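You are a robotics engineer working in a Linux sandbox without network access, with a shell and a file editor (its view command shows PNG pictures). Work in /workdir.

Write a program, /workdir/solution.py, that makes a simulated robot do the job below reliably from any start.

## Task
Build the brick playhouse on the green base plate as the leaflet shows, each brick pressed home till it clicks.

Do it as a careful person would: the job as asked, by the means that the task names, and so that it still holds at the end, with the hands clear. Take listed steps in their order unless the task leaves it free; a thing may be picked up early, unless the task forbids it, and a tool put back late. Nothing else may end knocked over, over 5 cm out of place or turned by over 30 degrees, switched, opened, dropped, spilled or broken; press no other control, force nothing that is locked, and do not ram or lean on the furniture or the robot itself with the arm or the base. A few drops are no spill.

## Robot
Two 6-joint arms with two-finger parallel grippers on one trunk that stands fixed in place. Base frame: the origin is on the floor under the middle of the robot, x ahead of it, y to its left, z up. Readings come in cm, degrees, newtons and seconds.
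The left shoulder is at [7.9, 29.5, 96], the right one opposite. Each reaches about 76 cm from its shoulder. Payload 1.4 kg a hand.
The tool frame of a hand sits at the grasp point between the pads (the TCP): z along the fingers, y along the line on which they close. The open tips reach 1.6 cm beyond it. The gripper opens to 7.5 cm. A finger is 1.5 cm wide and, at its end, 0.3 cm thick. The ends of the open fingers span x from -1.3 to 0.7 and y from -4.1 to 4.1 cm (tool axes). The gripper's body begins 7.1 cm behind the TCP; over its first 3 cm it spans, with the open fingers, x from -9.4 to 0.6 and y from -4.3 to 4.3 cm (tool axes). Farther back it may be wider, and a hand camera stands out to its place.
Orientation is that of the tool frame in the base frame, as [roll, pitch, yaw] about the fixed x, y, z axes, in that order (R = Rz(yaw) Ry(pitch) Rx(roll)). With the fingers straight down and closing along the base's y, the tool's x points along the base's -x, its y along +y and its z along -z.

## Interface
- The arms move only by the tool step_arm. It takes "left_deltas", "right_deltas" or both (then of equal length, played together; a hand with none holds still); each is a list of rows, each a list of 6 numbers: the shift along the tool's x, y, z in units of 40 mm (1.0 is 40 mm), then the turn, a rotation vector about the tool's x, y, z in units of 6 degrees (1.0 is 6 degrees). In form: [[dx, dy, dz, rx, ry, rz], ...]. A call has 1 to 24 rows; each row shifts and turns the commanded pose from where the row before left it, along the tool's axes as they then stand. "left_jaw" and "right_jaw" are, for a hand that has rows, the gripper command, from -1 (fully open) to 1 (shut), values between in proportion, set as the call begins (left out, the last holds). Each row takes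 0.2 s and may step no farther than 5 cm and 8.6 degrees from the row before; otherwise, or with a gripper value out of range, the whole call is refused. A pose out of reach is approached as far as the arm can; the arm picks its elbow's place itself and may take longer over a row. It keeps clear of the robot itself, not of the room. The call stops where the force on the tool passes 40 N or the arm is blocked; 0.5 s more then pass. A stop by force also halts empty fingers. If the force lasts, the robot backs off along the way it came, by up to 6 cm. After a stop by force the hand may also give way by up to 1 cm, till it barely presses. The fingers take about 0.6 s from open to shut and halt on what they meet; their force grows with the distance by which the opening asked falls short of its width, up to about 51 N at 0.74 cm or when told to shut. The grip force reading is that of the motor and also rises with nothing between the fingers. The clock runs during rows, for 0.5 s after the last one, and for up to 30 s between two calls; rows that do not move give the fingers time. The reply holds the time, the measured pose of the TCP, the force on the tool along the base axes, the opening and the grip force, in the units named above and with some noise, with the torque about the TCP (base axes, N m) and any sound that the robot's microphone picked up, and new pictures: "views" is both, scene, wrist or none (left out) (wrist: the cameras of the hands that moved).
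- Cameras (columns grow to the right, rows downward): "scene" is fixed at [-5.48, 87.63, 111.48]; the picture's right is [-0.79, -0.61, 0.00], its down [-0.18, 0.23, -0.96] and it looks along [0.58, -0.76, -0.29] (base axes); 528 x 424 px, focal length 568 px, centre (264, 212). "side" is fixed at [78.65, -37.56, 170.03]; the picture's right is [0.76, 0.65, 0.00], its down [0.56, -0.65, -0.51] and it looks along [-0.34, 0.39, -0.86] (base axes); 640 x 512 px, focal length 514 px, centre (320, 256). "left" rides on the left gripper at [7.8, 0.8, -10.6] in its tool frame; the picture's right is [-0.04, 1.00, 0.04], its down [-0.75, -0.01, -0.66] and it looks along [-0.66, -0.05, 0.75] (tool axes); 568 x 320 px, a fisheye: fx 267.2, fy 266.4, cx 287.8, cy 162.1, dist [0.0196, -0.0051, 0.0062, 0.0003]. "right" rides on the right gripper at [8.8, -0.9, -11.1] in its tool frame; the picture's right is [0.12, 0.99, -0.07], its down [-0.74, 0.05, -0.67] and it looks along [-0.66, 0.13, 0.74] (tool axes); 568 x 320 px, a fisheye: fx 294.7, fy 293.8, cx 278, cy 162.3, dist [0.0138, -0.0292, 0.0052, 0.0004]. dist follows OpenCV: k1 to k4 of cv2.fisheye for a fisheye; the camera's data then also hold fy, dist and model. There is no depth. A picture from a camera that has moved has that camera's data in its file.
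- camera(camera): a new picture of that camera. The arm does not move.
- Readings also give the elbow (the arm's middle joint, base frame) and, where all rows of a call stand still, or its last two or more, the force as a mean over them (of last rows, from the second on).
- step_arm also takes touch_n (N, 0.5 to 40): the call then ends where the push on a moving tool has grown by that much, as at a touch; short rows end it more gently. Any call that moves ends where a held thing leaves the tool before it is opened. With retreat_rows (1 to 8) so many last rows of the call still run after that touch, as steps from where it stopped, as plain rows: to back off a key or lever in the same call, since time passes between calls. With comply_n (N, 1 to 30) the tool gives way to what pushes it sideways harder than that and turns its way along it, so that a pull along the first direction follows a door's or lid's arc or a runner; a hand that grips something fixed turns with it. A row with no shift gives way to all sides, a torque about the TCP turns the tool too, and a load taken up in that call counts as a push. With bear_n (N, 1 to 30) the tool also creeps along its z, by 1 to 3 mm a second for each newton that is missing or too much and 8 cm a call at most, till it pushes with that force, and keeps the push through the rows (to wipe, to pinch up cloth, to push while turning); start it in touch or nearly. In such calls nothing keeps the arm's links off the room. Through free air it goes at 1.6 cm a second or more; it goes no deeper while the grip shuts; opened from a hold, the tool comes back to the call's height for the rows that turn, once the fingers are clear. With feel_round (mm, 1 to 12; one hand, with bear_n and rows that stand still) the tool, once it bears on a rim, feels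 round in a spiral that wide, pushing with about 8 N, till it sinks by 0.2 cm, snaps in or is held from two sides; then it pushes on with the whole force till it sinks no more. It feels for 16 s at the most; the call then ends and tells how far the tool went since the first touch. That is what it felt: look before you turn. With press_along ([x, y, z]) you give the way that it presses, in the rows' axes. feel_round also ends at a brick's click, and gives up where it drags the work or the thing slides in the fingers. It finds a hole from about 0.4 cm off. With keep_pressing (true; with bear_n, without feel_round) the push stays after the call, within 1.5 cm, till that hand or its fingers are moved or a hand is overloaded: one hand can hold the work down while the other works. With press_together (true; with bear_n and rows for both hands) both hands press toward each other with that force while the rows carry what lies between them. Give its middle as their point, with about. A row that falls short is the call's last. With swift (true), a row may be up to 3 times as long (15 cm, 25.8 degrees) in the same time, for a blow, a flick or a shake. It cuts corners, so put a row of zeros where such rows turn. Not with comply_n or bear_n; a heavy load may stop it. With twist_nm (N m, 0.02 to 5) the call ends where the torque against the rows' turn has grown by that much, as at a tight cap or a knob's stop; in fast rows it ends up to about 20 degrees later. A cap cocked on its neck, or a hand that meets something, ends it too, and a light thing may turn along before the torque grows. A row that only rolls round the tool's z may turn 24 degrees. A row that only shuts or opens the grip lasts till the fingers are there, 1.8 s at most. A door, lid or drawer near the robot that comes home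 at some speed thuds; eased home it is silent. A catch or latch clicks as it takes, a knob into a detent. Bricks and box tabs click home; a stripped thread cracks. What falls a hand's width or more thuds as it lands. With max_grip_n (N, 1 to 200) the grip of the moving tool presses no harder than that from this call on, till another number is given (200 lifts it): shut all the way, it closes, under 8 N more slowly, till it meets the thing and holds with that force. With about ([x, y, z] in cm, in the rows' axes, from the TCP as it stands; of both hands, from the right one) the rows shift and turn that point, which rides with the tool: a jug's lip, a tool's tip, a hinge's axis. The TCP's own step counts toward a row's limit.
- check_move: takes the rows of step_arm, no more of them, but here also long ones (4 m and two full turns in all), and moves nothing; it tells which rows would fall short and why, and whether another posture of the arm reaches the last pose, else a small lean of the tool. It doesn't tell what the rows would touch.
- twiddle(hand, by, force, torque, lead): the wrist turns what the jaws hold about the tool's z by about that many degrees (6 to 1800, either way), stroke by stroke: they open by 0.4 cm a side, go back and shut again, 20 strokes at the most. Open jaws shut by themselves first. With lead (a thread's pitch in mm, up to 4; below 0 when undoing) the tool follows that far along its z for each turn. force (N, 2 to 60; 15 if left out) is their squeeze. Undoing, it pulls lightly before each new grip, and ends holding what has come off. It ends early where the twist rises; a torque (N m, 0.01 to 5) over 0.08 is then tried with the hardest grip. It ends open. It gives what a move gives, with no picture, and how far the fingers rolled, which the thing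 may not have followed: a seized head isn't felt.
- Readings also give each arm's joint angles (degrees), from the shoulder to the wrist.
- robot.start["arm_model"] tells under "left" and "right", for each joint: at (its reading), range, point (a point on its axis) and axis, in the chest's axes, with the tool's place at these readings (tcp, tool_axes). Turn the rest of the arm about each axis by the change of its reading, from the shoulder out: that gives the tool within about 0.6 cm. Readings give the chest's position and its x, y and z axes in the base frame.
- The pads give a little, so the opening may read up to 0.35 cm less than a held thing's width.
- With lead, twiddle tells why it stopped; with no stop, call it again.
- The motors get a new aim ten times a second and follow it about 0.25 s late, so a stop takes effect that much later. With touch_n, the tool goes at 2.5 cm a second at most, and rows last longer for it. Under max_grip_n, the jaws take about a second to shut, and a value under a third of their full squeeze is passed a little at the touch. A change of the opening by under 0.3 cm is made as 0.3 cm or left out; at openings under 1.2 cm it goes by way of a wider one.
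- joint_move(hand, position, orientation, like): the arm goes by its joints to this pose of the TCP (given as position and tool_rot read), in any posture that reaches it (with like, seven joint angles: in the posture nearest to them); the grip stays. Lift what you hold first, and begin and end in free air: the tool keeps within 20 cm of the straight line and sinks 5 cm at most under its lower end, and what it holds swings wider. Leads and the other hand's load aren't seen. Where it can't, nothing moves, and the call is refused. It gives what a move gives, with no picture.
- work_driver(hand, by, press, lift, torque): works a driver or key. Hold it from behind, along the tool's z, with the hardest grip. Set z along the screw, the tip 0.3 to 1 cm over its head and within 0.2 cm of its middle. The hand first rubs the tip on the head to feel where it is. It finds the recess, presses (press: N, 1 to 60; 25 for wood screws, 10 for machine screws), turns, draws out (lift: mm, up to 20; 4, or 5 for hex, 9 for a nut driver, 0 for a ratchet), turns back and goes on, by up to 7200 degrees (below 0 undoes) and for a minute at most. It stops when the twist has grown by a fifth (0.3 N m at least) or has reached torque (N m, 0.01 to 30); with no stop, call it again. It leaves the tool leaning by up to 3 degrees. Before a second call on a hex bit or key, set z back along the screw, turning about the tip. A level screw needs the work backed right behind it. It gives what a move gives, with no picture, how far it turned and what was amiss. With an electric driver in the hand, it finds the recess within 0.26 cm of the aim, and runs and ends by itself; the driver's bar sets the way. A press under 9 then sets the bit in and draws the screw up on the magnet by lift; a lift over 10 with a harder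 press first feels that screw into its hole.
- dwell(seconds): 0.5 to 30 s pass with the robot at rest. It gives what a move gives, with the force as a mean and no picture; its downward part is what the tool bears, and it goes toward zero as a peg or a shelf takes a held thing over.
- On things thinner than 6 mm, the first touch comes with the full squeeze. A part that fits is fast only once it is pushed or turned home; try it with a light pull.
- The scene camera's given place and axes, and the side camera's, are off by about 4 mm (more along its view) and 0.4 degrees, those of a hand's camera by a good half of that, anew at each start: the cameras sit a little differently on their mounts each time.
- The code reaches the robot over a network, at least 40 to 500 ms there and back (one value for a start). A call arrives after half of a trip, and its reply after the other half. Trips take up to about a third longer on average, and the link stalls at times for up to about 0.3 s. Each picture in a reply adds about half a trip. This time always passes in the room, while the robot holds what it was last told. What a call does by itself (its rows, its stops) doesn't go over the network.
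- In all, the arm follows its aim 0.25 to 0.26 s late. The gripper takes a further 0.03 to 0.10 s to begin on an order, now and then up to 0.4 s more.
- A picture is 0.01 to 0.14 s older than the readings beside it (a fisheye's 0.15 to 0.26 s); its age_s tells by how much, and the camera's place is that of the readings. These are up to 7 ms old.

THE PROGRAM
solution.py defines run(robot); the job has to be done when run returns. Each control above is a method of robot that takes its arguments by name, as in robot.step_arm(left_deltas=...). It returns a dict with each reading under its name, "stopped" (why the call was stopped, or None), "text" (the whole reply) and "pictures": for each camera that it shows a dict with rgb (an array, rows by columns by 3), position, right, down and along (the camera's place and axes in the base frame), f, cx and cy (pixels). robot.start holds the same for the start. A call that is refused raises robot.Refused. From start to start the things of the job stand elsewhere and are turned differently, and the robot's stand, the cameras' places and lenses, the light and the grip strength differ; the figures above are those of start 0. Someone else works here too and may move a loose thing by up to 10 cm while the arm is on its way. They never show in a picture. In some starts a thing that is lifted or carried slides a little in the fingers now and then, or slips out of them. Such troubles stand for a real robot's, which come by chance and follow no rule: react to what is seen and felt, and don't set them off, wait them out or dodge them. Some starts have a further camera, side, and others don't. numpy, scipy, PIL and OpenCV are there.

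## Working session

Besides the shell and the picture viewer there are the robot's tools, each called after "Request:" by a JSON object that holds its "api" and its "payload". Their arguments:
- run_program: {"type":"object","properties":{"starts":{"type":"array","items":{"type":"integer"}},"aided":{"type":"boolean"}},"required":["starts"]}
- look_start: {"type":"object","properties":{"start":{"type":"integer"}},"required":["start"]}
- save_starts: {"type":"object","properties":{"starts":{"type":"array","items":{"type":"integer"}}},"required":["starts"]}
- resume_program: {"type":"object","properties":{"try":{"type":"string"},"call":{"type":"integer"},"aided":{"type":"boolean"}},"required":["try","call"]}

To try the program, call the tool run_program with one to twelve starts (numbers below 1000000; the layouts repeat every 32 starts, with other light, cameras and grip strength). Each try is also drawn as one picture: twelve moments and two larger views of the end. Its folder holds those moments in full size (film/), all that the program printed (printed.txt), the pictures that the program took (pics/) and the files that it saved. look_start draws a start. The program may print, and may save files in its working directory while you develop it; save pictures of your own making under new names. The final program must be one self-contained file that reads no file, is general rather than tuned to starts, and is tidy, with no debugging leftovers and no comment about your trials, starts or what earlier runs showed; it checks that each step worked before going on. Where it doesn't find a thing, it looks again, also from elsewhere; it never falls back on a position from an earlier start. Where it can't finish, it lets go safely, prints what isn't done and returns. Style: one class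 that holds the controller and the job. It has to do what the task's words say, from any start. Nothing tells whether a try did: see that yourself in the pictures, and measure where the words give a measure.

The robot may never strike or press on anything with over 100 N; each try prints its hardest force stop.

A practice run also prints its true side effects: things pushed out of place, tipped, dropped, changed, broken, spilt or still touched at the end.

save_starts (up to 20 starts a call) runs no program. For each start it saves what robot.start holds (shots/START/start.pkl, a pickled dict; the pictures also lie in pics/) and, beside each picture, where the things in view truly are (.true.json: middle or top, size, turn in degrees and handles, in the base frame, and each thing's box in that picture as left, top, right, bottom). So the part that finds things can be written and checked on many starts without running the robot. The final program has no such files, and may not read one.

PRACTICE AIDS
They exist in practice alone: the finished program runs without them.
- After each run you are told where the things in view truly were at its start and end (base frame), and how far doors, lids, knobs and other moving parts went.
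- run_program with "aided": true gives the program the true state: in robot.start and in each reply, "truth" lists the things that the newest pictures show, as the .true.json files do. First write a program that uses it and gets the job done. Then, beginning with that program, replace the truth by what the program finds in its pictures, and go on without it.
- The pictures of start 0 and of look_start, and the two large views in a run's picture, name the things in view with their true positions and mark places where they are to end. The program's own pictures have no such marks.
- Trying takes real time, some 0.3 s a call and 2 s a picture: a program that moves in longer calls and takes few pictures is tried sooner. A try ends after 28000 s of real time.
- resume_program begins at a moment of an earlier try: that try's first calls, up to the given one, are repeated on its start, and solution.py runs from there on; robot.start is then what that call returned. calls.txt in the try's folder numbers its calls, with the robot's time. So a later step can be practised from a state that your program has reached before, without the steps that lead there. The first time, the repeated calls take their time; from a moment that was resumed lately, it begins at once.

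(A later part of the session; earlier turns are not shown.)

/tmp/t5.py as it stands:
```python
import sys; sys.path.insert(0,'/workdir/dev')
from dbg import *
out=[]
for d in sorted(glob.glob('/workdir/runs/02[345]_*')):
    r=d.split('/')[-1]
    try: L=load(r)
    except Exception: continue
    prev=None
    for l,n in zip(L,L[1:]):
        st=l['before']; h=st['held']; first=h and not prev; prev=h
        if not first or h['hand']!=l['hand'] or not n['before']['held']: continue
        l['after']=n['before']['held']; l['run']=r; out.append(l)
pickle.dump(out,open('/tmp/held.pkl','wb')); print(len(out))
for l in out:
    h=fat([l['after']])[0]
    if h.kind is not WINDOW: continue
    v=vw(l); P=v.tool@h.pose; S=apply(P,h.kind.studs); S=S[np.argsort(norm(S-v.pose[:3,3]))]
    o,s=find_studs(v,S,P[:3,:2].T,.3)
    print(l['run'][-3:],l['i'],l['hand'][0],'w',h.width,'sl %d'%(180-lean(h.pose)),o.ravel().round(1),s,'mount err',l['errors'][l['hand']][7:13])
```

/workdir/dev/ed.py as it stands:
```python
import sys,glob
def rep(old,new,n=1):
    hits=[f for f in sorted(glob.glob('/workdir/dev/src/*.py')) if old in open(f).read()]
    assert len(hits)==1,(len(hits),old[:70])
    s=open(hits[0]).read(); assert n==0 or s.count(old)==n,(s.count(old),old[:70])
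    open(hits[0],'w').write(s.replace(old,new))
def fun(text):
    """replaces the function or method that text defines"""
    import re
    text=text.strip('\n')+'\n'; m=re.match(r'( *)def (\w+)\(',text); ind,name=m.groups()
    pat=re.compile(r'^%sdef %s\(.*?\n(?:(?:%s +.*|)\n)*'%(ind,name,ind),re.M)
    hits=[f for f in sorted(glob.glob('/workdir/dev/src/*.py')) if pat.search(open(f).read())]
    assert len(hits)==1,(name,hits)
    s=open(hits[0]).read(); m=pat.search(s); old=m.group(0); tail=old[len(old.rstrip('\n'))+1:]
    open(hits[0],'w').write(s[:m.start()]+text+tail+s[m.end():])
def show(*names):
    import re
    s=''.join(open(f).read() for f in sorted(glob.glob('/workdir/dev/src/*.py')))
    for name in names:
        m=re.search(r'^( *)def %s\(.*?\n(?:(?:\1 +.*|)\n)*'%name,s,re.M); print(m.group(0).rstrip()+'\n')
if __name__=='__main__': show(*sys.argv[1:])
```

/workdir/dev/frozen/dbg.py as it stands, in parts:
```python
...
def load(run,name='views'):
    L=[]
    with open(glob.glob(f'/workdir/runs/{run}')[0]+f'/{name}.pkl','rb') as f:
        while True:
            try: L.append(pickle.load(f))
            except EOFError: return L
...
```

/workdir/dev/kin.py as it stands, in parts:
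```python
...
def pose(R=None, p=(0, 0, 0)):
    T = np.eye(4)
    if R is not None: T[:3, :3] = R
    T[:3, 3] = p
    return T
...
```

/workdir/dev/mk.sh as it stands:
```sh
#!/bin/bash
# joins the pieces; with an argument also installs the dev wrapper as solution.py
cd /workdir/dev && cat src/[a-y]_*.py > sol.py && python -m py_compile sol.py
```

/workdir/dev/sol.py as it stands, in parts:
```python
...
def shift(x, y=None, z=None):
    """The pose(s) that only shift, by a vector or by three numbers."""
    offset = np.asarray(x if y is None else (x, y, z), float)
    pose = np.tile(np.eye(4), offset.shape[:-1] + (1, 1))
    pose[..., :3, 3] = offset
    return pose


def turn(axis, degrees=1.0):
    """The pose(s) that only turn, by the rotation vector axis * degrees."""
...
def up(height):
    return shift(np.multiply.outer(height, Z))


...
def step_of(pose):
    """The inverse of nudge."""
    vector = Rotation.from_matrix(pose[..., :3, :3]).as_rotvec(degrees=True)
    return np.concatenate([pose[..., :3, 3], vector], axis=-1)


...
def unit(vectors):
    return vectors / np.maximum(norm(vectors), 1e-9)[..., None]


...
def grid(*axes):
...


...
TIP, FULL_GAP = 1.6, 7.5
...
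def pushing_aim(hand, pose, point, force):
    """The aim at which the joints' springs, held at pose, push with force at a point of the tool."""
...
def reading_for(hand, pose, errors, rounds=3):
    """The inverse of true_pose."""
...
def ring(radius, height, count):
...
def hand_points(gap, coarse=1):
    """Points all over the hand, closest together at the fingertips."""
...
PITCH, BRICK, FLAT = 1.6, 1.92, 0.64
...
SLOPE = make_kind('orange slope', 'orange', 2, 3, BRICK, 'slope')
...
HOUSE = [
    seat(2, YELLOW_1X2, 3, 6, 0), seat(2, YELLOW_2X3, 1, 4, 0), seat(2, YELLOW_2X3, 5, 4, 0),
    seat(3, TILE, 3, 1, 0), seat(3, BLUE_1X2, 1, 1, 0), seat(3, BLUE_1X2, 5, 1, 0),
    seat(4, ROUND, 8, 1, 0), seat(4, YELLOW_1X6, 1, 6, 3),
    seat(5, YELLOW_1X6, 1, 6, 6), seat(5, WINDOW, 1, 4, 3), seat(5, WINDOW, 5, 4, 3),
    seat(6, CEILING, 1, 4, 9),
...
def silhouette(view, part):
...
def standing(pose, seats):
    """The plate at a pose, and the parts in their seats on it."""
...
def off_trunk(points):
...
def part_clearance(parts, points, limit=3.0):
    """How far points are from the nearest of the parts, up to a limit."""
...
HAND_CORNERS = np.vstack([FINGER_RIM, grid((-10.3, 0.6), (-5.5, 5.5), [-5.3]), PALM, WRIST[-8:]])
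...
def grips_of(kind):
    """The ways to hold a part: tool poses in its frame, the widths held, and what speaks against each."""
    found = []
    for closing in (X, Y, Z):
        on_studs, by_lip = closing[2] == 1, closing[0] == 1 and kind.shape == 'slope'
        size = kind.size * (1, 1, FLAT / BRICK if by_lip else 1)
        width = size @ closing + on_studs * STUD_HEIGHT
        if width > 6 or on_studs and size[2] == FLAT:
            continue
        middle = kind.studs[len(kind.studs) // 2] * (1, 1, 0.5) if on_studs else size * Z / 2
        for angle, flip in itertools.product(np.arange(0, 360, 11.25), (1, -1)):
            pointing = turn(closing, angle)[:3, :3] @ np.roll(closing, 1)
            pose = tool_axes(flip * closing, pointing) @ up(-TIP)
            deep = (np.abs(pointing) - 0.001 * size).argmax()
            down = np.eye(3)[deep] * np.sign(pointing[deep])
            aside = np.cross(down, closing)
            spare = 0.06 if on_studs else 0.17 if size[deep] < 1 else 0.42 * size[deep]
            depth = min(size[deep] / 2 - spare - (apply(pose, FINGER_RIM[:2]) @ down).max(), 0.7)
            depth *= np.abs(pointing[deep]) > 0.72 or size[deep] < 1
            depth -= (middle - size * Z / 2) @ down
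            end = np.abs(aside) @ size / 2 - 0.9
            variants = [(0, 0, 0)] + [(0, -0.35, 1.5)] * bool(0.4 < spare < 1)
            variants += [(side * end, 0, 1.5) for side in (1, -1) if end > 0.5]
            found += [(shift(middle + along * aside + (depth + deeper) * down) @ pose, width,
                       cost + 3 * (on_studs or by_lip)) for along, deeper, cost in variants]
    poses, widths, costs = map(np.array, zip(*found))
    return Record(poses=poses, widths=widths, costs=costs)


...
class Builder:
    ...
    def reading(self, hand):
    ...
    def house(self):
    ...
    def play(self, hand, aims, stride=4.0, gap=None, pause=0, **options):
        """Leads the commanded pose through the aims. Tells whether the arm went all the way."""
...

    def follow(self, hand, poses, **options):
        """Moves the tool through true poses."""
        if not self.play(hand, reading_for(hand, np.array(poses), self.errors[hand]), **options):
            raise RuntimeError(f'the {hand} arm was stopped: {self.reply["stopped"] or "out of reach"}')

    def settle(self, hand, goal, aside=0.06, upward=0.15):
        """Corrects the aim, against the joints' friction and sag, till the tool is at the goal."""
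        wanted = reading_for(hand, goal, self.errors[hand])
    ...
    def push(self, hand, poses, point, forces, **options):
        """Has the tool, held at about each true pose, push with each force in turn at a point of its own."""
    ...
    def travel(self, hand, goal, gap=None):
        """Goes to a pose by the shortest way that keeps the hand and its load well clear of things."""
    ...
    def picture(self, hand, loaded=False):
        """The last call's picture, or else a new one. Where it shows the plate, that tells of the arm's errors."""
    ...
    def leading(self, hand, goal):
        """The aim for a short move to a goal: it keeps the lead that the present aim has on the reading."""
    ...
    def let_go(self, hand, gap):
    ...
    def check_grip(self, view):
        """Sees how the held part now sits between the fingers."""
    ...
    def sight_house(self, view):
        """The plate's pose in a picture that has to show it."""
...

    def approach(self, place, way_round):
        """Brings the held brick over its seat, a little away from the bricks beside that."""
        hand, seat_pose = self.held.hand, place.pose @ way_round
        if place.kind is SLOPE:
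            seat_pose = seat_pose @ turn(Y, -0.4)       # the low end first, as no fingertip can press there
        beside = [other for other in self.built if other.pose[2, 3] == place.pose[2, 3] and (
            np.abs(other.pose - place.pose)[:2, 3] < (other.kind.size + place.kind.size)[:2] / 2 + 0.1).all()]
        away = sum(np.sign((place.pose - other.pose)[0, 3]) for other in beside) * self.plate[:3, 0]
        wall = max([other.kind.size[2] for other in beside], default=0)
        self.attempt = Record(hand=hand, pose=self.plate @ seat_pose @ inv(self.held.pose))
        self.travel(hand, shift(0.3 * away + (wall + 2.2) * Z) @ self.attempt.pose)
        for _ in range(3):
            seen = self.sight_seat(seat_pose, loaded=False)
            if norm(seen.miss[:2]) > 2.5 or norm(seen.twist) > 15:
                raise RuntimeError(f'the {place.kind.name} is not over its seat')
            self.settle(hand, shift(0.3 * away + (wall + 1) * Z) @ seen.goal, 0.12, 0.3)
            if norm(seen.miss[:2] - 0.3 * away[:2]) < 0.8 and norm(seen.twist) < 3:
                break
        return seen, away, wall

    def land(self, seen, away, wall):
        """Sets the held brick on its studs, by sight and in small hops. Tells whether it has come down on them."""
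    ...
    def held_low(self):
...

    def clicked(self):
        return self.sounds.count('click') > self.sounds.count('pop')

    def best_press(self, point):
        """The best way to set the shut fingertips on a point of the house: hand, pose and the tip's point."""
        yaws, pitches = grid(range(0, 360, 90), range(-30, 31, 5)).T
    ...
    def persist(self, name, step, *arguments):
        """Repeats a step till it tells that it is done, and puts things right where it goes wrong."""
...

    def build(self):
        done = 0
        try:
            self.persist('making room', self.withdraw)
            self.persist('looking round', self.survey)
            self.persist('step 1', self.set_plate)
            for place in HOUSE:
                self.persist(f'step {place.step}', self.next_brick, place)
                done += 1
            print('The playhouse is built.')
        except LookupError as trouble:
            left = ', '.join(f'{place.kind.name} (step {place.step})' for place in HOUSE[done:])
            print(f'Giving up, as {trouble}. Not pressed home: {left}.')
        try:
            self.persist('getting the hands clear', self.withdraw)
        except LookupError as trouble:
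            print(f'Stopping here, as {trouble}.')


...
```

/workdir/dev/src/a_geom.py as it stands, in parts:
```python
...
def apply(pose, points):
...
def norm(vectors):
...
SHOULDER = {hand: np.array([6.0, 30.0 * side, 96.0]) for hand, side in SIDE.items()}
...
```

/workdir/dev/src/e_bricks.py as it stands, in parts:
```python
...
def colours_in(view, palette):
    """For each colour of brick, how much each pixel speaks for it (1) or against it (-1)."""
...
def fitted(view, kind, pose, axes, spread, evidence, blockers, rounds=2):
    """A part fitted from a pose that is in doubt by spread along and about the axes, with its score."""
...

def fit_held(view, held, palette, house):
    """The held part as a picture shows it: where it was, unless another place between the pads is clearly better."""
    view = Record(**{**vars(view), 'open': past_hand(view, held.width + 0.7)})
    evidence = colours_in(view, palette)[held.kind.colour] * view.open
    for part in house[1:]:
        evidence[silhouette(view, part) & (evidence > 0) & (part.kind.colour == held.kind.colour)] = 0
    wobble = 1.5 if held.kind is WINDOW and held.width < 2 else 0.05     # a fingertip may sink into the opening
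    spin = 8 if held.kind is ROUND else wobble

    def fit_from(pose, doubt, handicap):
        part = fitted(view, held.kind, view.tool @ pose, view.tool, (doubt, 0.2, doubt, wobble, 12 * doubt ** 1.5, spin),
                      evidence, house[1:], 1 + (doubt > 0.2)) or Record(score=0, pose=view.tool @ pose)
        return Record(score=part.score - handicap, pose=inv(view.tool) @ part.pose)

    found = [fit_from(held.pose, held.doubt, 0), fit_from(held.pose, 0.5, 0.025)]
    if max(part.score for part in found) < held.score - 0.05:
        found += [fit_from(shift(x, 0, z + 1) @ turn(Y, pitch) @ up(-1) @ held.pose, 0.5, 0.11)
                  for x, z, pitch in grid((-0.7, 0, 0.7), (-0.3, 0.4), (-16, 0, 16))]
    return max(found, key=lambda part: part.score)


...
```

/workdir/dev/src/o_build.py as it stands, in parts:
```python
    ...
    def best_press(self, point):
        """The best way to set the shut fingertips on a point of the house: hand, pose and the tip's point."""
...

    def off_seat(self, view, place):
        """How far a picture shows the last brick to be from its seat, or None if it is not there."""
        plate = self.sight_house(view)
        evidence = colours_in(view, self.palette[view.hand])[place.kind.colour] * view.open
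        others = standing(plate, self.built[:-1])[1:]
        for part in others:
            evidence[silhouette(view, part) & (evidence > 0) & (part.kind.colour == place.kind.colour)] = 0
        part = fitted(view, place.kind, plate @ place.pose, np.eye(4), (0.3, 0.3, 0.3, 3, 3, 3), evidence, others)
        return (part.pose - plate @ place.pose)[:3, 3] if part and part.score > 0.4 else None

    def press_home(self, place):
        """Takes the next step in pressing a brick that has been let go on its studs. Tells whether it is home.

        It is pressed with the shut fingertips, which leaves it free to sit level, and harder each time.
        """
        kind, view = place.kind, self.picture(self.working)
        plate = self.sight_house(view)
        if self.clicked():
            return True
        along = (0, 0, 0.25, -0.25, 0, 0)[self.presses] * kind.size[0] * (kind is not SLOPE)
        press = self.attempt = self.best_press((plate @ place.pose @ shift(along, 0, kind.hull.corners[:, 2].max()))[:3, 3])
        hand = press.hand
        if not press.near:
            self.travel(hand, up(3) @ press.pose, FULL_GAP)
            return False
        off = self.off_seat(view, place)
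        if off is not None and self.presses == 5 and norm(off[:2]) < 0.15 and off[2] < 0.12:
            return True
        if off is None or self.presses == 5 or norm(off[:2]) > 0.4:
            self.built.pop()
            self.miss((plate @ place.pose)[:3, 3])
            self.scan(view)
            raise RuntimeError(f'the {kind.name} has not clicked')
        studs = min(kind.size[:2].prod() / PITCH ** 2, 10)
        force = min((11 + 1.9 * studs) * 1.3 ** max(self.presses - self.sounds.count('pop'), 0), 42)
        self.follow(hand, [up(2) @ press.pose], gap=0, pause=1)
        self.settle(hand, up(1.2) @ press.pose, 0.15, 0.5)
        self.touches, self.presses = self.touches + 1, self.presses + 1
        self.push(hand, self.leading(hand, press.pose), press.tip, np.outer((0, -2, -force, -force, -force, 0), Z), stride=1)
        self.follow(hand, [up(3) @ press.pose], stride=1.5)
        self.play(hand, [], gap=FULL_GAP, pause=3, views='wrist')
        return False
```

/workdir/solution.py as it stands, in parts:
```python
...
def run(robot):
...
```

```bash
cd /workdir && ./hops 025_start128:4 025_start128:15 025_start150:15 025_start150:12 025_start136:15 025_start145:16 025_start146:12 025_start129:5 025_start135:9 025_start135:3
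```

```text
025_start128:4 ] === 4 blue 1x2 brick pic< 81 : -81,5/273 13,2/52 -8,17/34 14,-22/52 -24,11/36 -21,5/35 -26,-4/35 0,-1/53 P-1,0/53 5,0/52 P4,1/53 6,9/53 21,1/52 20,-8/51 -2,7/52 P-3,8/53 -30,11/32 3,-10/50 -4,5/51 P-4,5/51 0,13/50 0,8/52 P1,8/53 8,17/53 -1,-6/53 P-1,-5/53 0,-13/54 28,-14/345 6,-13/32 3,-1/17 click
025_start128:15 2] === 15 orange slope pic< 213 : -59,0/197 -14,9/44 -4,13/46 7,-2/47 P9,-3/45 13,8/46 11,9/46 0,1/45 P0,2/45 -4,8/46 P-1,7/43 -3,2/45 P-1,1/44 -1,9/44 P0,8/44 4,1/45 P4,1/43 -7,1/45 P-6,1/43 4,-12/45 -4,6/43 P-3,5/42 4,4/45 P6,3/43 3,8/44 P3,7/42 7,-6/45 P7,-5/43 -5,1/45 P-4,2/42 1,-1/44 P1,-1/44 -2,5/43 P-1,5/42 -8,13/43 -10,19/177 -9,-1/34 P17,1/2 pop click 3,54/260 P-5,55/245r-1.9 P-17,53/241r-1.6
025_start150:15 9] === 15 orange slope pic< 185 : -70,-25/263 -5,25/44 4,13/43 15,-5/43 -4,13/44 -1,-6/40 P3,-7/41 -10,2/40 P-7,0/40 0,-5/41 P1,-5/40 2,3/39 P5,3/38 16,11/39 -5,33/42 6,-2/39 P8,-3/40 9,2/39 P13,2/38 9,-13/38 -2,-5/36 P0,-5/37 6,-1/37 P7,-2/38 2,4/38 P4,4/37 -2,3/37 P-2,2/38 0,-6/36 P1,-6/37 -2,0/30 click
025_start150:12 == 12 yellow 2x3 brick pic< 136 : -28,13/213 -1,-22/33 -16,14/37 1,-2/35 P7,-3/35 -3,-6/36 P-2,-6/32 13,-2/43 0,-8/36 P1,-9/31 2,9/36 P4,9/35 8,-5/35 P14,-5/37 -3,-3/27 click
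025_start136:15 4] === 15 orange slope pic< 197 : -27,-40/115 -31,0/43 -13,3/48 -11,-12/47 -6,1/48 P-1,2/43r-1.8 1,-3/40r-2.0 P1,-3/38r-1.5 -5,3/39r-2.0 P-4,3/42r-1.2 10,2/41r-1.3 3,5/42 P5,4/39r-1.7 -26,24/43r-1.9 -3,3/40 P-5,4/41r-1.1 click 20,4/-2r-1.1
025_start145:16 6] === 16 orange slope pic< 193 : 11,27/360 0,0/20 P4,1/14 4,1/15 P5,0/10 6,1/10 P9,0/4 10,1/1 P12,1/-1 12,1/-5 P12,0/-9 12,1/-10
025_start146:12 == 12 yellow 2x3 brick pic< 117 : -25,17/233 -11,9/34 -7,-11/31 1,-14/33 1,-15/33 3,-10/36 8,-8/34 0,-7/33 P1,-7/33 -2,14/33 -3,0/24 click
025_start129:5 ] === 5 blue 1x2 brick pic< 72 : -38,32/309 -1,-17/25 10,-1/48 9,-28/52 0,5/53 P1,3/54 0,18/32 24,-14/53 16,-10/52 6,12/52 2,1/20 click
025_start135:9 07] === 9 white window pic< 123 : 43,-33/136 5,-12/43 5,-3/41 P5,-4/40 20,5/40 -4,10/41 9,-1/39 P8,-1/37r-1.1 5,3/38 P6,3/38r-1.1 11,-3/14 15,-3/7 17,-4/1 click 19,-4/-5 pop click
025_start135:3 93|50] === 3 grey tile pic< 72 : 19,-16/146 11,5/32 1,-2/30 -19,49/141 1,-1/22
```

```bash
cd /workdir && cat > /tmp/t8.py <<'E'
import re,glob,subprocess,numpy as np,collections
H=collections.defaultdict(list); N=collections.defaultdict(list)
for d in sorted(glob.glob('/workdir/runs/02[45]_*')):
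    r=d.split('/')[-1]; T=open(d+'/log.txt').read(); seats=sorted({int(x) for x in re.findall(r'=== (\d+) ',T)}-{18})
    for l in subprocess.run(['./hops']+[f'{r}:{s}' for s in seats],capture_output=True,text=True).stdout.split('\n'):
        if not l: continue
        s=int(l.split()[0].split(':')[1]); t=l.split(' : ')[1].split()
        h=lambda x:int(re.search(r'/(-?\d+)',x)[1]) if '/' in x else None
        N[s].append(sum(1 for x in t if '/' in x and x[0]!='P' and h(x)<100))
        for i,x in enumerate(t):
            if x=='click' and i and '/' in t[i-1] and t[i-1][0]!='P': H[s].append([*map(int,re.match(r'(-?\d+),(-?\d+)/(-?\d+)',t[i-1]).groups())]); break
        for i,x in enumerate(t):
            if x[0]=='P' and h(x)<30: print(l.split()[0][9:],' '.join(t[max(i-2,0):i+4])); break
for s in sorted(N): print(s,'hops',np.mean(N[s]).round(1),max(N[s]),'before click',np.median(H[s],axis=0),np.std(H[s],axis=0).round(0))
E
python /tmp/t8.py
```

```text
101:13 -88,-15/401 -3,-1/28 P16,0/1 click
101:15 -34,20/219 -4,0/31 P10,0/4r-1.2 click
102:1 -28,3/44 -2,-4/32 P15,-5/4 click
102:7 -9,-14/40 -2,1/28 P19,-1/-3 click
102:13 P9,1/33 0,3/19 P13,1/-8
102:14 P6,6/32 -3,7/18 P19,3/-2 click
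102:15 -20,-5/273 3,1/26r-1.6 P19,-1/2 click
102:16 -14,-5/33 -2,0/21 P0,-1/-6r-3.1 click
110:1 0,-16/38 -1,-1/27 P17,0/-2 click
110:4 -13,-25/27 -4,7/28 P-2,9/28 -4,9/28 P-3,12/30 -5,16/30
119:0 -28,-66/267 0,0/21 P14,-1/-1 click
119:2 -40,78/412 0,3/27 P18,1/-4 click
119:12 -14,8/51 -1,-5/35 P16,-6/9 click
119:14 -26,1/39 -6,1/28 P13,0/-1 click
119:15 27,1/28 2,0/22 P18,-2/-4 click
119:16 -28,28/361r-1.3 -5,2/30 P7,1/-2r-2.3 click
125:9 3,-13/31 4,6/13 P18,5/-12 click
125:13 -28,2/33r-1.3 -6,1/22 P16,1/-6 click
125:14 -20,-15/56 -9,4/42 P15,6/15 click
125:15 -28,-25/170 0,1/24 P18,2/-5 click
99:0 28,-31/222 6,3/23 P5,4/25 12,1/3 13,1/0 click,
99:9 -18,17/1r-2.4 -5,3/4r-1.1 P-6,3/5 -25,9/-13 -24,8/-19 -22,8/-14
99:13 23,4/19 2,-2/13r1.4 P13,-2/-16 click
99:14 -87,3/367 5,0/28 P34,-2/-2
99:15 -11,-1/97 1,-1/31 P31,3/4 click
99:17 -3,3/28 pop P26,0/-2 click
128:1 -21,1/39 -2,-2/30 P17,0/-1 click
128:6 1,-30/276r2.0 -2,-2/41 P17,-1/10r1.1 click
128:13 -42,7/392 -5,0/26 P12,1/-2 click
128:15 -10,19/177 -9,-1/34 P17,1/2 pop click 3,54/260
129:0 7,30/27 2,3/25 P3,4/26 1,1/13 click
129:1 -73,-49/401 -2,0/26 P22,2/-3 click
129:2 -51,17/411 -1,2/28 P17,-1/1 click
129:6 -31,18/280 2,0/31 P14,-2/-3 click
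129:13 -24,0/38 -2,-2/25 P14,1/-2 click
129:14 -37,51/453 7,0/28 P34,-3/0 click
129:15 -7,-24/206 -7,1/30 P20,2/-2 click
130:12 13,-13/217 1,0/28 P2,-1/27 -2,-1/18 click
130:13 -6,0/185 -5,-3/26 P15,0/-3 click
130:15 P8,-5/35 -1,-1/25 P24,-2/-5 click, pop click
132:13 -109,15/458 -5,1/31 P14,1/3 click
132:14 -7,-14/42 -3,0/27 P14,2/-1 click
132:15 -11,1/284 5,-1/23 P31,1/-5 click
132:16 -28,-11/43 -3,3/28 P7,4/2r-1.6 click
135:2 -22,-3/45 -1,-5/34 P19,-7/3 click
135:5 -20,11/47 0,1/30 P19,2/8 click
135:13 -79,5/308 -5,2/32 P9,0/2 click
135:15 -64,16/231 -10,1/32 P22,1/1 click
135:16 28,59/434 3,-2/27 P26,-1/1 click
136:13 P-7,-7/41 -5,3/28 P15,0/1 click
136:14 P1,4/37 -1,1/28 P27,3/-1 click
145:1 83,-10/413r-1.1 -1,-1/25 P23,1/-5 click
145:13 10,0/21r3.4 8,0/23r1.5 P30,0/1 click
145:15 -36,19/191 -2,0/28 P9,1/0 click
145:16 11,27/360 0,0/20 P4,1/14 4,1/15 P5,0/10 6,1/10
146:6 -47,-4/242r-1.6 0,-1/34 P20,2/2 click
146:7 -5,1/227 -5,0/23 P11,1/-8 click
146:13 -44,-15/413 -5,-1/27 P13,1/-1 click
146:14 -4,-11/36 0,-3/23 P30,0/-6r3.5 click
146:15 -53,-26/220 -5,2/32 P34,-1/1 click
146:16 -48,-34/432 -2,1/30 P10,2/-4 click
147:0 15,3/0 -1,-1/-13 P-1,-1/-40 click, pop, click
150:0 -34,21/217 2,4/19 P15,5/-4 click
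150:1 P0,-8/32 1,2/24 P17,-1/-8 click
150:4 34,-6/42r4.9 4,-4/28r2.2 P17,-7/5r-3.6 click
150:10 3,-37/171r2.9 6,-3/18 P6,-2/-16r-2.1 click
150:13 12,-1/386 -2,2/28 P26,-1/1 click
150:16 P2,0/31 5,-1/24r2.1 P28,-2/-4 click
154:13 -61,-10/371 -6,0/27 P13,1/-4 click
154:14 2,-15/357r1.5 -2,0/25 P14,0/-9 click
154:15 -13,-30/130r1.1 -5,-2/30 P14,1/2 click
154:16 -83,9/434 -8,-1/39 P22,-2/8 click
156:13 8,-40/433 0,0/27 P25,-2/-4 click
156:14 -9,15/26 2,9/27 P1,8/27 -1,1/15 click
156:16 -12,25/43 0,0/31 P41,3/0 click
156:17 -42,10/244 0,1/22 P23,3/-7 click
0 hops 1.8 6 before click [ 3.   0.  16.5] [2. 1. 8.]
1 hops 2.2 6 before click [-1.  0. 27.] [1. 1. 2.]
2 hops 2.0 4 before click [ 0.  0. 28.] [1. 2. 2.]
3 hops 2.0 6 before click [ 0. -1. 21.] [1. 1. 5.]
4 hops 4.2 22 before click [ 3.  -0.5 17.5] [1. 1. 5.]
5 hops 2.6 9 before click [ 2.5  1.  15.5] [5. 1. 9.]
6 hops 1.2 3 before click [ 0.5  0.5 24.5] [2. 2. 4.]
7 hops 2.1 11 before click [-1.  0. 28.] [2. 2. 4.]
8 hops 1.4 4 before click [-1.5  0.  30. ] [2. 2. 4.]
9 hops 4.4 27 before click [ 2. -1. 20.] [7. 3. 8.]
10 hops 3.4 21 before click [ 1.  1. 22.] [2. 2. 8.]
11 hops 2.0 7 before click [ 0. -1. 33.] [1. 1. 3.]
12 hops 3.7 13 before click [-2.  0. 25.] [2. 1. 7.]
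13 hops 1.5 3 before click nan nan
14 hops 2.1 4 before click [-3.  1. 31.] [2. 1. 9.]
15 hops 4.8 21 before click [-1.  -1.5 33. ] [1. 2. 3.]
16 hops 2.1 6 before click [-1.5  3.  29. ] [4. 3. 5.]
17 hops 2.4 14 before click [-0.5  0.5 23.5] [3. 2. 3.]
numpy/_core/fromnumeric.py:3860: RuntimeWarning: Mean of empty slice.
  return _methods._mean(a, axis=axis, dtype=dtype,
numpy/_core/_methods.py:144: RuntimeWarning: invalid value encountered in scalar divide
  ret = ret.dtype.type(ret / rcount)
numpy/_core/_methods.py:222: RuntimeWarning: Degrees of freedom <= 0 for slice
  ret = _var(a, axis=axis, dtype=dtype, out=out, ddof=ddof,
numpy/_core/_methods.py:180: RuntimeWarning: invalid value encountered in divide
  arrmean = um.true_divide(arrmean, div, out=arrmean,
numpy/_core/_methods.py:214: RuntimeWarning: invalid value encountered in scalar divide
  ret = ret.dtype.type(ret / rcount)
```

```bash
cd /workdir/dev && grep -n "^SHOULDER\|^JOINT\|^UPPER" src/a_geom.py; cat > /tmp/t9.py <<'E'
import sys; sys.path.insert(0,'/workdir/dev')
from dbg import *
ok=[]
for d in sorted(glob.glob('/workdir/runs/02[2345]_*')):
    r=d.split('/')[-1]
    try: C=load(r,'calls')
    except Exception: continue
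    last=None
    for c in C:
        P=apply(c['reading'],HAND_CORNERS); dd=norm((P-SHOULDER[c['hand']])[:,:2])+100*(P[:,2]<84); i=dd.argmin()
        t=c['reply']['text']
        if 'meet the robot' in t or 'body' in t:
            if last is None or norm(last-c['reading'][:3,3])>1: print(r[-8:],c['n'],c['hand'][0],c['reading'][:3,3],'x',c['reading'][:3,0],'near',i,P[i],'%.1f'%dd[i],'trunk %.1f'%off_trunk(P).min(),re.findall(r'short[^.]*\.\d[^.]*',t)[:1])
            last=c['reading'][:3,3]
        else: ok.append((dd[i],i,*P[i],off_trunk(P).min()))
ok=np.array(ok); print(ok[np.argsort(ok[:,0])[:24:2]])
E
python /tmp/t9.py
```

```text
96:SHOULDER = {hand: np.array([6.0, 30.0 * side, 96.0]) for hand, side in SIDE.items()}
97:SHOULDER_OUT, UPPER_ARM, FOREARM, WRIST_DROP = 2.0, 26.4, (24.5, 0.0, 6.0), 7.4
99:JOINT_LOW = np.array([-140, -60, 30, -84, 8, -114])
100:JOINT_HIGH = np.array([140, 110, 168, 84, 172, 114])
101:JOINT_SPRING = np.array([80.0, 80.0, 80.0, 10.0, 10.0, 10.0])      # N m per radian
2_start3 248 r [ 20.56 -45.75  78.9 ] x [ 0.66  0.75 -0.02] near 13 [ 16.24 -40.6   88.98] 14.7 trunk -0.4 ['short by 0.4 cm and 0']
_start99 300 l [22.03 32.65 82.31] x [-0.98 -0.19  0.05] near 22 [11.13 33.84 92.31] 6.4 trunk 2.1 ['short by 0.6 cm and 1']
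start154 312 l [ 20.65 -13.6   77.36] x [ 0.35  0.57 -0.74] near 9 [16.21 -9.24 91.49] 40.5 trunk 1.2 ['short by 0.3 cm and 0']
start154 552 r [ 20.25 -33.26  81.76] x [-0.64  0.45  0.63] near 20 [ 15.46 -35.06  95.69] 10.7 trunk 1.6 ['short by 0.4 cm and 0']
start154 561 r [ 20.2  -33.52  81.42] x [-0.62  0.47  0.63] near 20 [ 15.63 -34.96  95.47] 10.8 trunk 1.6 ['short by 0.6 cm and 2']
start154 571 r [ 18.99 -31.74  81.55] x [-0.85  0.26  0.47] near 20 [ 12.65 -33.85  94.8 ] 7.7 trunk 0.8 ['short by 0.4 cm and 0']
[[  2.76  20.     6.21 -32.75 104.32   3.73]
 [  5.12  22.    10.33 -32.73  93.11   1.33]
 [  5.16  22.    10.31 -32.83  90.48   1.31]
 [  6.28  22.    11.39 -33.22  92.32   0.23]
 [  6.56  22.    11.67 -33.3   92.06   0.52]
 [  6.94  20.    12.21 -33.09 101.68   2.21]
 [  7.18  22.    12.67  32.66  98.59   3.66]
 [  7.43  22.    12.66 -33.29  90.76   1.84]
 [  7.45  22.    12.65 -33.35  87.95   0.65]
 [  7.53  22.    12.71 -33.4   90.65   1.89]
 [  7.56  22.    12.82 -33.26  90.89   1.72]
 [  7.63  22.    13.46  31.61  98.07   4.46]]
```

```bash
cd /workdir/dev
python - <<'E'
from ed import *
fun('''
    def follow(self, hand, poses, **options):
        """Moves the tool through true poses; it may end a little short of the last."""
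        if not self.play(hand, reading_for(hand, np.array(poses), self.errors[hand]), **options):
            if self.reply['stopped'] or norm((self.tool(hand) - poses[-1])[:3, 3]) > 1.5:
                raise RuntimeError(f'the {hand} arm was stopped: {self.reply["stopped"] or "out of reach"}')
''')
rep("""cost + 3 * (on_studs or by_lip)) for along, deeper, cost in variants]""",
    """cost + 3 * (on_studs or by_lip) + 1.5 * closing[1] * (kind is WINDOW))
                      for along, deeper, cost in variants]""")
fun('''
    def sight_seat(self, seat, loaded=True):
        """From one picture of both the held part and the house: the tool's goal, and how far the part is from it."""
        view = self.picture(self.held.hand, loaded)
        self.check_grip(view)
        tool = self.tool(view.hand)
        goal = self.sight_house(view) @ seat.pose @ inv(self.held.pose) @ inv(view.tool) @ tool
        miss, ray = ((tool - goal) @ self.held.pose)[:3, 3], (view.pose - view.tool @ self.held.pose)[:3, 3]
        # A picture tells least along its rays; the height of what the part rests on makes up for that.
        level = seat.wall - 0.06 if 0 < seat.wall < miss[2] + 0.18 else min(1.4 * max(miss[2], -0.05), LEAD_IN)
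        aside = miss - ray * np.clip(miss[2] - level, -0.25, 0.25) / ray[2]
        return Record(goal=goal, miss=miss, aside=aside * (1, 1, 0), twist=step_of(tool @ inv(goal))[3:])
''')
fun('''
    def approach(self, place, way_round):
        """Brings the held brick over its seat, a little away from the bricks beside that."""
        hand, seat = self.held.hand, Record(pose=place.pose @ way_round)
        if place.kind is SLOPE:
            seat.pose = seat.pose @ turn(Y, -0.4)       # the low end first, as no fingertip can press there
        beside = [other for other in self.built if other.pose[2, 3] == place.pose[2, 3] and (
            np.abs(other.pose - place.pose)[:2, 3] < (other.kind.size + place.kind.size)[:2] / 2 + 0.1).all()]
        seat.away = sum(np.sign((place.pose - other.pose)[0, 3]) for other in beside) * self.plate[:3, 0]
        seat.wall = max([other.kind.size[2] for other in beside], default=0)
        self.attempt = Record(hand=hand, pose=self.plate @ seat.pose @ inv(self.held.pose))
        self.travel(hand, shift(0.3 * seat.away + (seat.wall + 2.2) * Z) @ self.attempt.pose)
        for _ in range(3):
            seen = self.sight_seat(seat, loaded=False)
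            if norm(seen.miss[:2]) > 2.5 or norm(seen.twist) > 15:
                raise RuntimeError(f'the {place.kind.name} is not over its seat')
            self.settle(hand, shift(0.3 * seat.away + (seat.wall + 1) * Z) @ seen.goal, 0.12, 0.3)
            if norm(seen.miss[:2] - 0.3 * seat.away[:2]) < 0.8 and norm(seen.twist) < 3:
                break
        return seat, seen
''')
fun('''
    def land(self, seat, seen):
        """Sets the held brick on its studs, by sight and in small hops. Tells whether it has come down on them.

        Each hop aims where the studs are most likely to catch it, given the places where they did not.
        """
        self.touches, self.sounds, self.presses = self.touches + 1, [], 0
        rest = self.leading(self.held.hand, shift(-0.04 * seat.away * (seat.wall > 1) + 0.2 * Z) @ seen.goal)
        offsets = grid(*[np.linspace(-0.24, 0.24, 25)] * 2, [0])
        hope, scatter = np.exp(-norm(offsets) / 0.03), np.exp(-0.5 * (norm(offsets - offsets[:, None]) / 0.05) ** 2)
        heights, stuck, stops = [], 0, 0
        for hop in range(30):
            way = [up(1.2) @ rest] * (hop > 0) + [up(0.4) @ rest, rest]
            if seat.wall and seen.miss[2] > max(seat.wall - 0.4, 0.46):
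                way[:-2] = [shift(0.3 * seat.away + z * Z) @ rest for z in (seat.wall + 0.9, max(seat.wall - 1, 0.3))]
            stops += not self.touch_down(way)
            seen, last = self.sight_seat(seat), seen
            height, near = seen.miss[2], norm(seen.aside) < 0.3 and seen.miss[2] < 0.6
            stuck = stuck + 1 if hop and near and norm(seen.aside - last.aside) < 0.025 else 0
            top = np.median(heights) if len(heights) > 2 else None
            caught = norm(seen.aside) < 0.1 + 0.04 * stuck + 0.08 * bool(top and height < top - 0.06)
            if self.sounds[-1:] == ['click'] or near and caught and self.press_in_hand(seat, seen, stuck):
                return True
            if stops > 1 or hop > 6 and top > 0.62:
                break
            heights.append(height)
            hope *= 1 - 0.8 * np.exp(-0.5 * (norm(offsets - seen.aside) / 0.03) ** 2)
            error, pivot = seen.aside - offsets[(scatter @ hope).argmax()], (rest @ self.held.pose)[:3, 3]
            step = -(0.6 if hop else 0.85) * error - 0.03 * seat.away * (seat.wall > 1)
            rest = shift(pivot + step) @ turn(-0.6 * seen.twist) @ shift(-pivot) @ rest
        return stuck > 0
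''')
fun('''
    def touch_down(self, way):
        """Leads the held part down through poses, then rubs it lightly on what it meets."""
        hand, point = self.held.hand, self.held.pose[:3, 3]
        readings = reading_for(hand, np.array(way), self.errors[hand])
        forces = np.vstack([-1.0 * Z, ring(0.8, -1.5, 6), -3.5 * Z])
        return self.play(hand, [*readings, *(pushing_aim(hand, readings[-1], point, force) for force in forces)],
                         stride=0.8, pause=1, views='wrist')
''')
fun('''
    def press_in_hand(self, seat, seen, stuck):
        """Presses down the held brick, which the studs seem to have caught. Tells whether it may be let go."""
        hand, point = self.held.hand, self.held.pose[:3, 3]
        if self.held_low():
            # Pressed home, it would leave the fingertips jammed between itself and the next studs.
            return (norm(seen.aside) < 0.05 + 0.04 * stuck
                    and self.push(hand, up(LEAD_IN) @ seen.goal, point, -5 * Z, stride=0.6))
        forces = np.outer([min(21 + 3 * stuck, 29)] * 6 + [3], -Z)
        self.push(hand, seen.goal, point, forces, stride=0.9, pause=1, views='wrist')
        return bool(self.sounds) or stuck > 1 or self.sight_seat(seat).miss[2] < max(seen.miss[2] - 0.1, 0.1)
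''')
fun('''
    def clicked(self):
        """Whether the last brick is home: one that has popped off as often as it clicked is pressed once more."""
        return self.sounds[-1:] == ['click'] and (self.presses or self.sounds.count('click') > self.sounds.count('pop'))
''')
E
grep -n "self.built" src/*.py | cut -c1-170
```

```text
src/k_moves.py:23:        self.built, self.loose, self.doubts = [], [], []
src/k_moves.py:53:        return [] if self.plate is None else standing(self.plate, self.built)
src/l_look.py:43:        pose, studs = fit_plate(view, self.plate, self.built, spread, blockers, 0.55)
src/l_look.py:44:        if studs >= (6 if self.built else 12):
src/l_look.py:47:                                   heading(self.plate[:3, 0]), self.built, spread, blockers)
src/l_look.py:112:        return [place.kind.name for place in HOUSE[len(self.built):]]
src/l_look.py:121:        kinds, house = [kind for kind in KINDS if kind.name in self.needed()], standing(view.pose @ view.plate, self.built)
src/m_plan.py:16:        beside = [p for p in self.built if p.pose[2, 3] + p.kind.size[2] > place.pose[2, 3] + 0.1]
src/n_hands.py:100:        found = fit_held(view, held, self.palette[held.hand], standing(view.pose @ view.plate, self.built))
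src/o_build.py:28:        beside = [other for other in self.built if other.pose[2, 3] == place.pose[2, 3] and (
src/o_build.py:118:        others = standing(plate, self.built[:-1])[1:]
src/o_build.py:143:            self.built.pop()
src/q_job.py:40:        self.built.append(place)
src/q_job.py:46:        if self.built and self.built[-1] is place:
```

```bash
cd /workdir/dev && grep -c "scatter" src/o_build.py && python - <<'E'
from ed import *
rep("return bool(self.sounds) or stuck > 1 or self.sight_seat(seat).miss[2] < max(seen.miss[2] - 0.1, 0.1)",
    """return (self.sounds[-1:] == ['click'] or stuck > 1
                or self.sight_seat(seat).miss[2] < max(seen.miss[2] - 0.1, 0.1))""")
rep("self.built, self.loose, self.doubts = [], [], []","self.built, self.unpressed, self.loose, self.doubts = [], [], [], []")
rep("return [] if self.plate is None else standing(self.plate, self.built)","return [] if self.plate is None else standing(self.plate, self.built + self.unpressed)")
fun('''
    def off_seat(self, view, place):
        """The last brick as a picture shows it, and how far it is from its seat across the line of sight."""
        plate = self.sight_house(view)
        others = standing(plate, self.built)[1:]
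        evidence = evidence_for(view, self.palette[view.hand], place.kind, others)
        part = fitted(view, place.kind, plate @ place.pose, np.eye(4), (0.3, 0.3, 0.3, 3, 3, 3), evidence, others)
        if not part or part.score < 0.4:
            return None, np.inf
        part.level, part.detail = True, 0
        return part, norm(np.cross((part.pose - plate @ place.pose)[:3, 3], unit((view.pose - part.pose)[:3, 3])))
''')
rep("""    evidence = colours_in(view, palette)[held.kind.colour] * view.open
    for part in house[1:]:
        evidence[silhouette(view, part) & (evidence > 0) & (part.kind.colour == held.kind.colour)] = 0
""","""    evidence = evidence_for(view, palette, held.kind, house[1:])
""")
rep('''def fit_held(''','''def evidence_for(view, palette, kind, others):
    """Which pixels speak for a kind's colour and which against it, leaving out other parts of that colour."""
    evidence = colours_in(view, palette)[kind.colour] * view.open
    for part in others:
        if part.kind.colour == kind.colour:
            evidence[silhouette(view, part) & (evidence > 0)] = 0
    return evidence


def fit_held(''')
fun('''
    def press_home(self, place):
        """Takes the next step in pressing a brick that has been let go on its studs. Tells whether it is home.

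        It is pressed with the shut fingertips, which leaves it free to sit level, and harder each time.
        """
        kind, view = place.kind, self.picture(self.working)
        if self.clicked():
            return True
        seat = self.sight_house(view) @ place.pose
        along = (0, 0, 0.25, -0.25, 0, 0)[self.presses] * kind.size[0] * (kind is not SLOPE)
        press = self.attempt = self.best_press((seat @ shift(along, 0, kind.hull.corners[:, 2].max()))[:3, 3])
        hand = press.hand
        if not press.near:
            self.travel(hand, up(3) @ press.pose, FULL_GAP)
            return False
        part, off = self.off_seat(view, place)
        if self.presses == 5 and off < 0.12:
            return True
        if self.presses == 5 or off > 0.55:
            self.unpressed, self.loose = [], self.loose + [part] * bool(part)
            self.miss(seat[:3, 3])
            raise RuntimeError(f'the {kind.name} has not clicked')
        studs = min(kind.size[:2].prod() / PITCH ** 2, 10)
        force = min((11 + 1.9 * studs) * 1.3 ** max(self.presses - self.sounds.count('pop'), 0), 42)
        self.follow(hand, [up(2) @ press.pose], gap=0, pause=1)
        self.settle(hand, up(1.2) @ press.pose, 0.15, 0.5)
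        self.touches, self.presses = self.touches + 1, self.presses + 1
        self.push(hand, self.leading(hand, press.pose), press.tip, np.outer((0, -2, -force, -force, -force, 0), Z), stride=1)
        self.follow(hand, [up(3) @ press.pose], stride=1.5)
        self.play(hand, [], gap=FULL_GAP, pause=3, views='wrist')
        return False
''')
rep("""        self.built.append(place)
        self.play(held.hand, [up(0.1) @ self.reading(held.hand)], stride=2)
        self.let_go(held.hand, held.width + (0.2 if self.held_low() else 0.7))
""","""        self.play(held.hand, [up(0.1) @ self.reading(held.hand)], stride=1)
        gaps = [gap for gap in held.width + np.array([1.6, 1.1]) if part_clearance(
            self.house(), apply(self.tool(held.hand), hand_points(round(gap, 1)))).min() > 0.2]
        self.unpressed = [place]
        self.let_go(held.hand, max(gaps, default=held.width + (0.2 if self.held_low() else 0.7)))
""")
rep("""        if self.built and self.built[-1] is place:
            return self.press_home(place)
""","""        if self.unpressed:
            return self.press_home(place)
""")
fun('''
    def build(self):
        try:
            self.persist('making room', self.withdraw)
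            self.persist('looking round', self.survey)
            self.persist('step 1', self.set_plate)
            for place in HOUSE:
                self.persist(f'step {place.step}', self.next_brick, place)
                self.built.append(self.unpressed.pop())
            print('The playhouse is built.')
        except LookupError as trouble:
            left = ', '.join(f'{place.kind.name} (step {place.step})' for place in HOUSE[len(self.built):])
            print(f'Giving up, as {trouble}. Not pressed home: {left}.')
        try:
            self.persist('getting the hands clear', self.withdraw)
        except LookupError as trouble:
            print(f'Stopping here, as {trouble}.')
''')
E
sh mk.sh; cat src/e_bricks.py | sed -n 1,175p
```

```text
2


# ---------------------------------------------------------------- finding loose bricks

def palette_of(views, mat):
    """How the mat and the table look to one camera."""
    places = apply(mat.pose, grid(np.arange(-mat.half[0] - 5, mat.half[0]),
                                  np.arange(-mat.half[1] - 8, mat.half[1] + 8), [0]))
    beyond = off_mat(mat, places)
    on, off = (np.median(np.vstack([
        sample(np.dstack([view.tint, view.light]), project(view, own))[in_sight(view, own, [])] for view in views]),
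        axis=0) for own in (places[beyond < -1.5], places[beyond > 2]))
    wood = off[:3] / on[:3]
    return Record(tint=on[:3], light=on[3], wood=(wood[0] - wood[2]) / wood.sum())


def colours_in(view, palette):
    """For each colour of brick, how much each pixel speaks for it (1) or against it (-1)."""
    tint = view.tint / palette.tint
    red, green, blue = np.moveaxis(tint / tint.sum(axis=2, keepdims=True), 2, 0)
    warmth, green, light = red - blue, green - 1 / 3, np.log(view.light / palette.light)
    warm = (warmth - max(0.37, palette.wood + 0.1)) / 0.05
    signs = {'yellow': [warm, (green + 0.005) / 0.015],
             'orange': [warm, (0.02 - green) / 0.015, (green + 0.11) / 0.02],
             'red': [(warmth - 0.25) / 0.05, (-0.085 - green) / 0.03],
             'blue': [(-0.14 - warmth) / 0.05, (0.07 - green) / 0.03],
             'grey': [(min(0.15, 0.035 + palette.wood / 2) - warmth) / 0.02, (warmth + 0.06) / 0.02,
                      (0.03 - np.abs(green)) / 0.01, (light - 0.27) / 0.1]}
    colours = {colour: np.clip(np.min(terms, axis=0), -1, 1).astype(np.float32) for colour, terms in signs.items()}
    unclaimed = np.max(list(colours.values()), axis=0) <= 0
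    for colour, evidence in colours.items():
        evidence[ndimage.binary_fill_holes(evidence > 0) & (unclaimed if colour == 'grey' else evidence <= 0)] = 0.5
    return colours


def detail_at(view, points):
    """How well things at these points show: in pixels to the cm, and less where seen at a slant."""
    return pixels_per_cm(view, points) * np.clip(1.25 * unit(view.pose[:3, 3] - points)[..., 2], 0, 1)


def supports(mat, house, eye, point, radius):
    """What a part of that radius, seen in line with a point, may lie on: surfaces, and if they are surely level."""
    floor = shift(*point[:2], mat.pose[2, 3])
    beyond = float(off_mat(mat, point))
    found = [floor] * (beyond < 1) + [up(-MAT_THICKNESS) @ floor] * (beyond > 0)
    level = not -1 < beyond < radius + 0.5
    if not level:
        downhill = unit(off_mat(mat, point + 0.1 * np.eye(3)) - beyond)
        found += [up(-0.4) @ floor @ turn(np.cross(Z, downhill), angle) for angle in (14, 28)]
    for part in house[::-1]:
        top = middle_of(part)[2] + part.kind.size[2] / 2 + STUD_HEIGHT
        over = eye + (point - eye) * (top + 0.7 - eye[2]) / (point[2] - eye[2])
        beside = float(outside(part.kind.body, apply(inv(part.pose), over[None] - (0.8 + STUD_HEIGHT) * Z))[0])
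        if beside < radius:
            return found * (beside > 0) + [up(top - floor[2, 3]) @ floor, up(FLAT + STUD_HEIGHT) @ floor], False
    return found, level


def judge(view, part, result, evidence):
    """How well a fitted part explains the picture: about 0.8 where it is right."""
    inside = silhouette(view, part).view(np.uint8)
    width = 2 * int(0.2 * pixels_per_cm(view, middle_of(part))) + 7
    around = cv2.dilate(inside, np.ones((width, width))) > cv2.dilate(inside, np.ones((5, 5)))
    own = evidence[inside > 0]
    filled, spilt = (own > 0).sum() / ((own != 0).sum() + 1), (evidence[around] > 0).sum() / (around.sum() + 1)
    studs = (result.studs.sum() + 0.3) / (len(result.studs) + 0.5)
    share = 0.4 if len(part.kind.studs) else 1
    edges = (result.outline.sum() + share * result.inner.sum()) / (len(result.outline) + share * len(result.inner) + 1)
    return 0.6 * edges + 0.22 * filled - 0.3 * spilt + 0.25 * studs


def fitted(view, kind, pose, axes, spread, evidence, blockers, rounds=2):
    """A part fitted from a pose that is in doubt by spread along and about the axes, with its score."""
    starts, found = [(pose, evidence, 0.45)], []
    if not len(kind.studs):
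        # The sides of a tile may look like the mat, which makes its top pass for the whole of it.
        to_eye = unit(view.pose[:3, 3] - pose[:3, 3])
        starts += [(shift(step * to_eye * (1, 1, 0)) @ pose, None, 0.2) for step in (0, 0.3, 0.6)]
    for start, cue, reach in starts:
        part, moved = Record(kind=kind, pose=start), np.zeros(6)
        for window in (reach, 0.2)[:rounds]:
            result = fit(view, [part], shift(middle_of(part) - axes[:3, 3]) @ axes, spread, blockers, window, cue)
            if result is None:
                break
            part.pose, moved = result.motion @ part.pose, moved + result.step
        else:
            part.score = judge(view, part, result, evidence) - 0.004 * norm(moved[2:5] / spread[2:5]) ** 2
            found.append(part)
    return max(found, key=lambda part: part.score, default=None)


def refine(view, kind, pose, level, evidence, blockers, rounds=1):
    """The loose part of a kind that fits the picture near a pose, or None."""
    spread = (0.7, 0.7, 0.25, 0.8, 0.8, 12) if level else (0.7, 0.7, 0.4, 10, 10, 12)
    part = fitted(view, kind, pose, np.eye(4), spread, evidence, blockers, rounds if level else 2)
    if part:
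        part.level, part.score = level, part.score - 0.04 * round(lean(part.pose) / 100)
        part.seen = in_sight(view, apply(part.pose, kind.edges[:, 0]), blockers, 0).mean()
        part.detail = detail_at(view, middle_of(part)) * part.seen ** 2
    return part


def between_pads(kind, pose):
    """A part's pose in the tool frame once the pads have turned it square to themselves and centred it."""
    closing = pose[1, :3]
    face = np.eye(3)[np.abs(closing).argmax()] * closing
    if kind.shape == 'round' and not face[2]:
        face = closing * (1, 1, 0)
    axis, middle = np.cross(pose[:3, :3] @ unit(face), Y), apply(pose, kind.hull.middle[None])[0]
    return shift(middle * (1, 0, 1)) @ turn(unit(axis), np.degrees(np.arcsin(norm(axis)))) @ shift(-middle) @ pose


def evidence_for(view, palette, kind, others):
    """Which pixels speak for a kind's colour and which against it, leaving out other parts of that colour."""
    evidence = colours_in(view, palette)[kind.colour] * view.open
    for part in others:
        if part.kind.colour == kind.colour:
            evidence[silhouette(view, part) & (evidence > 0)] = 0
    return evidence


def fit_held(view, held, palette, house):
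    """The held part as a picture shows it: where it was, unless another place between the pads is clearly better."""
    view = Record(**{**vars(view), 'open': past_hand(view, held.width + 0.7)})
    evidence = evidence_for(view, palette, held.kind, house[1:])
    wobble = 1.5 if held.kind is WINDOW and held.width < 2 else 0.05     # a fingertip may sink into the opening
    spin = 8 if held.kind is ROUND else wobble

    def fit_from(pose, doubt, handicap):
        part = fitted(view, held.kind, view.tool @ pose, view.tool, (doubt, 0.2, doubt, wobble, 12 * doubt ** 1.5, spin),
                      evidence, house[1:], 1 + (doubt > 0.2)) or Record(score=0, pose=view.tool @ pose)
        return Record(score=part.score - handicap, pose=inv(view.tool) @ part.pose)

    found = [fit_from(held.pose, held.doubt, 0), fit_from(held.pose, 0.5, 0.025)]
    if max(part.score for part in found) < held.score - 0.05:
        found += [fit_from(shift(x, 0, z + 1) @ turn(Y, pitch) @ up(-1) @ held.pose, 0.5, 0.11)
                  for x, z, pitch in grid((-0.7, 0, 0.7), (-0.3, 0.4), (-16, 0, 16))]
    return max(found, key=lambda part: part.score)


def identify(view, pixel, evidence, kinds, mat, house, blockers):
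    """The part that best explains a patch of colour round a pixel, or None."""
    point, found = on_level(view, pixel, mat.pose[2, 3] + 0.7), []
    for downs in (slice(0, 1), slice(1, None)):
        guesses = []
        for kind in kinds:
            (surfaces, level), own = supports(mat, house, view.pose[:3, 3], point, kind.body.radius), []
            for surface, down in itertools.product(surfaces, kind.downs[downs]):
                if abs(down[2]) == 1 or lean(surface) < 1:
                    yaws = np.arange(0, 360 / (kind.symmetry if abs(down[2]) == 1 else 1), 36 / kind.body.radius)
                    poses = surface @ turn(Z, yaws) @ resting(kind, down)
                    middle = apply(poses[0], kind.body.middle[None])[0]
                    poses = shift(on_level(view, pixel, middle[2]) - middle) @ poses
                    poses, gains = slide_onto(view, evidence[kind.colour], kind, poses, 0.85 * kind.body.radius)
                    other = np.argmax(poses[:, :3, :3].reshape(-1, 9) @ poses[0, :3, :3].ravel() < 2.7)
                    own += [Record(gain=gains[n], kind=kind, pose=poses[n], level=level) for n in {0, other}]
            guesses += sorted(own, key=lambda guess: -guess.gain)[:4]
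        for guess in guesses:
            if guess.gain > max(0.55 * max(guess.gain for guess in guesses), 1.2):
                found.append(refine(view, guess.kind, guess.pose, guess.level, evidence[guess.kind.colour], blockers))
        found = [part for part in found if part]
        if any(part.score > 0.78 for part in found):
            break
    for part in sorted(found, key=lambda part: -part.score)[:3 * all(part.score < 0.72 for part in found)]:
        found += filter(None, [refine(view, part.kind, part.pose, False, evidence[part.kind.colour], blockers)])
    return max(found, key=lambda part: part.score, default=None)


def find_bricks(view, palette, mat, house, carried, known, kinds):
    """The loose parts as they are after this picture: the known ones checked, and new ones added."""
    colours, kept, unsure = colours_in(view, palette), [], []
    places = on_level(view, np.moveaxis(np.indices(view.light.shape)[::-1], 0, -1), mat.pose[2, 3] + 0.7)
    scales, ahead = pixels_per_cm(view, places), (places - mat.pose[:3, 3]) @ mat.pose[:3, 0]
    wanted = (off_mat(mat, places) < 16) & (np.abs(ahead) < mat.half[0] + 6) & (detail_at(view, places) > 6.5)
    wanted &= off_leaflet(mat, places) > 1
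```

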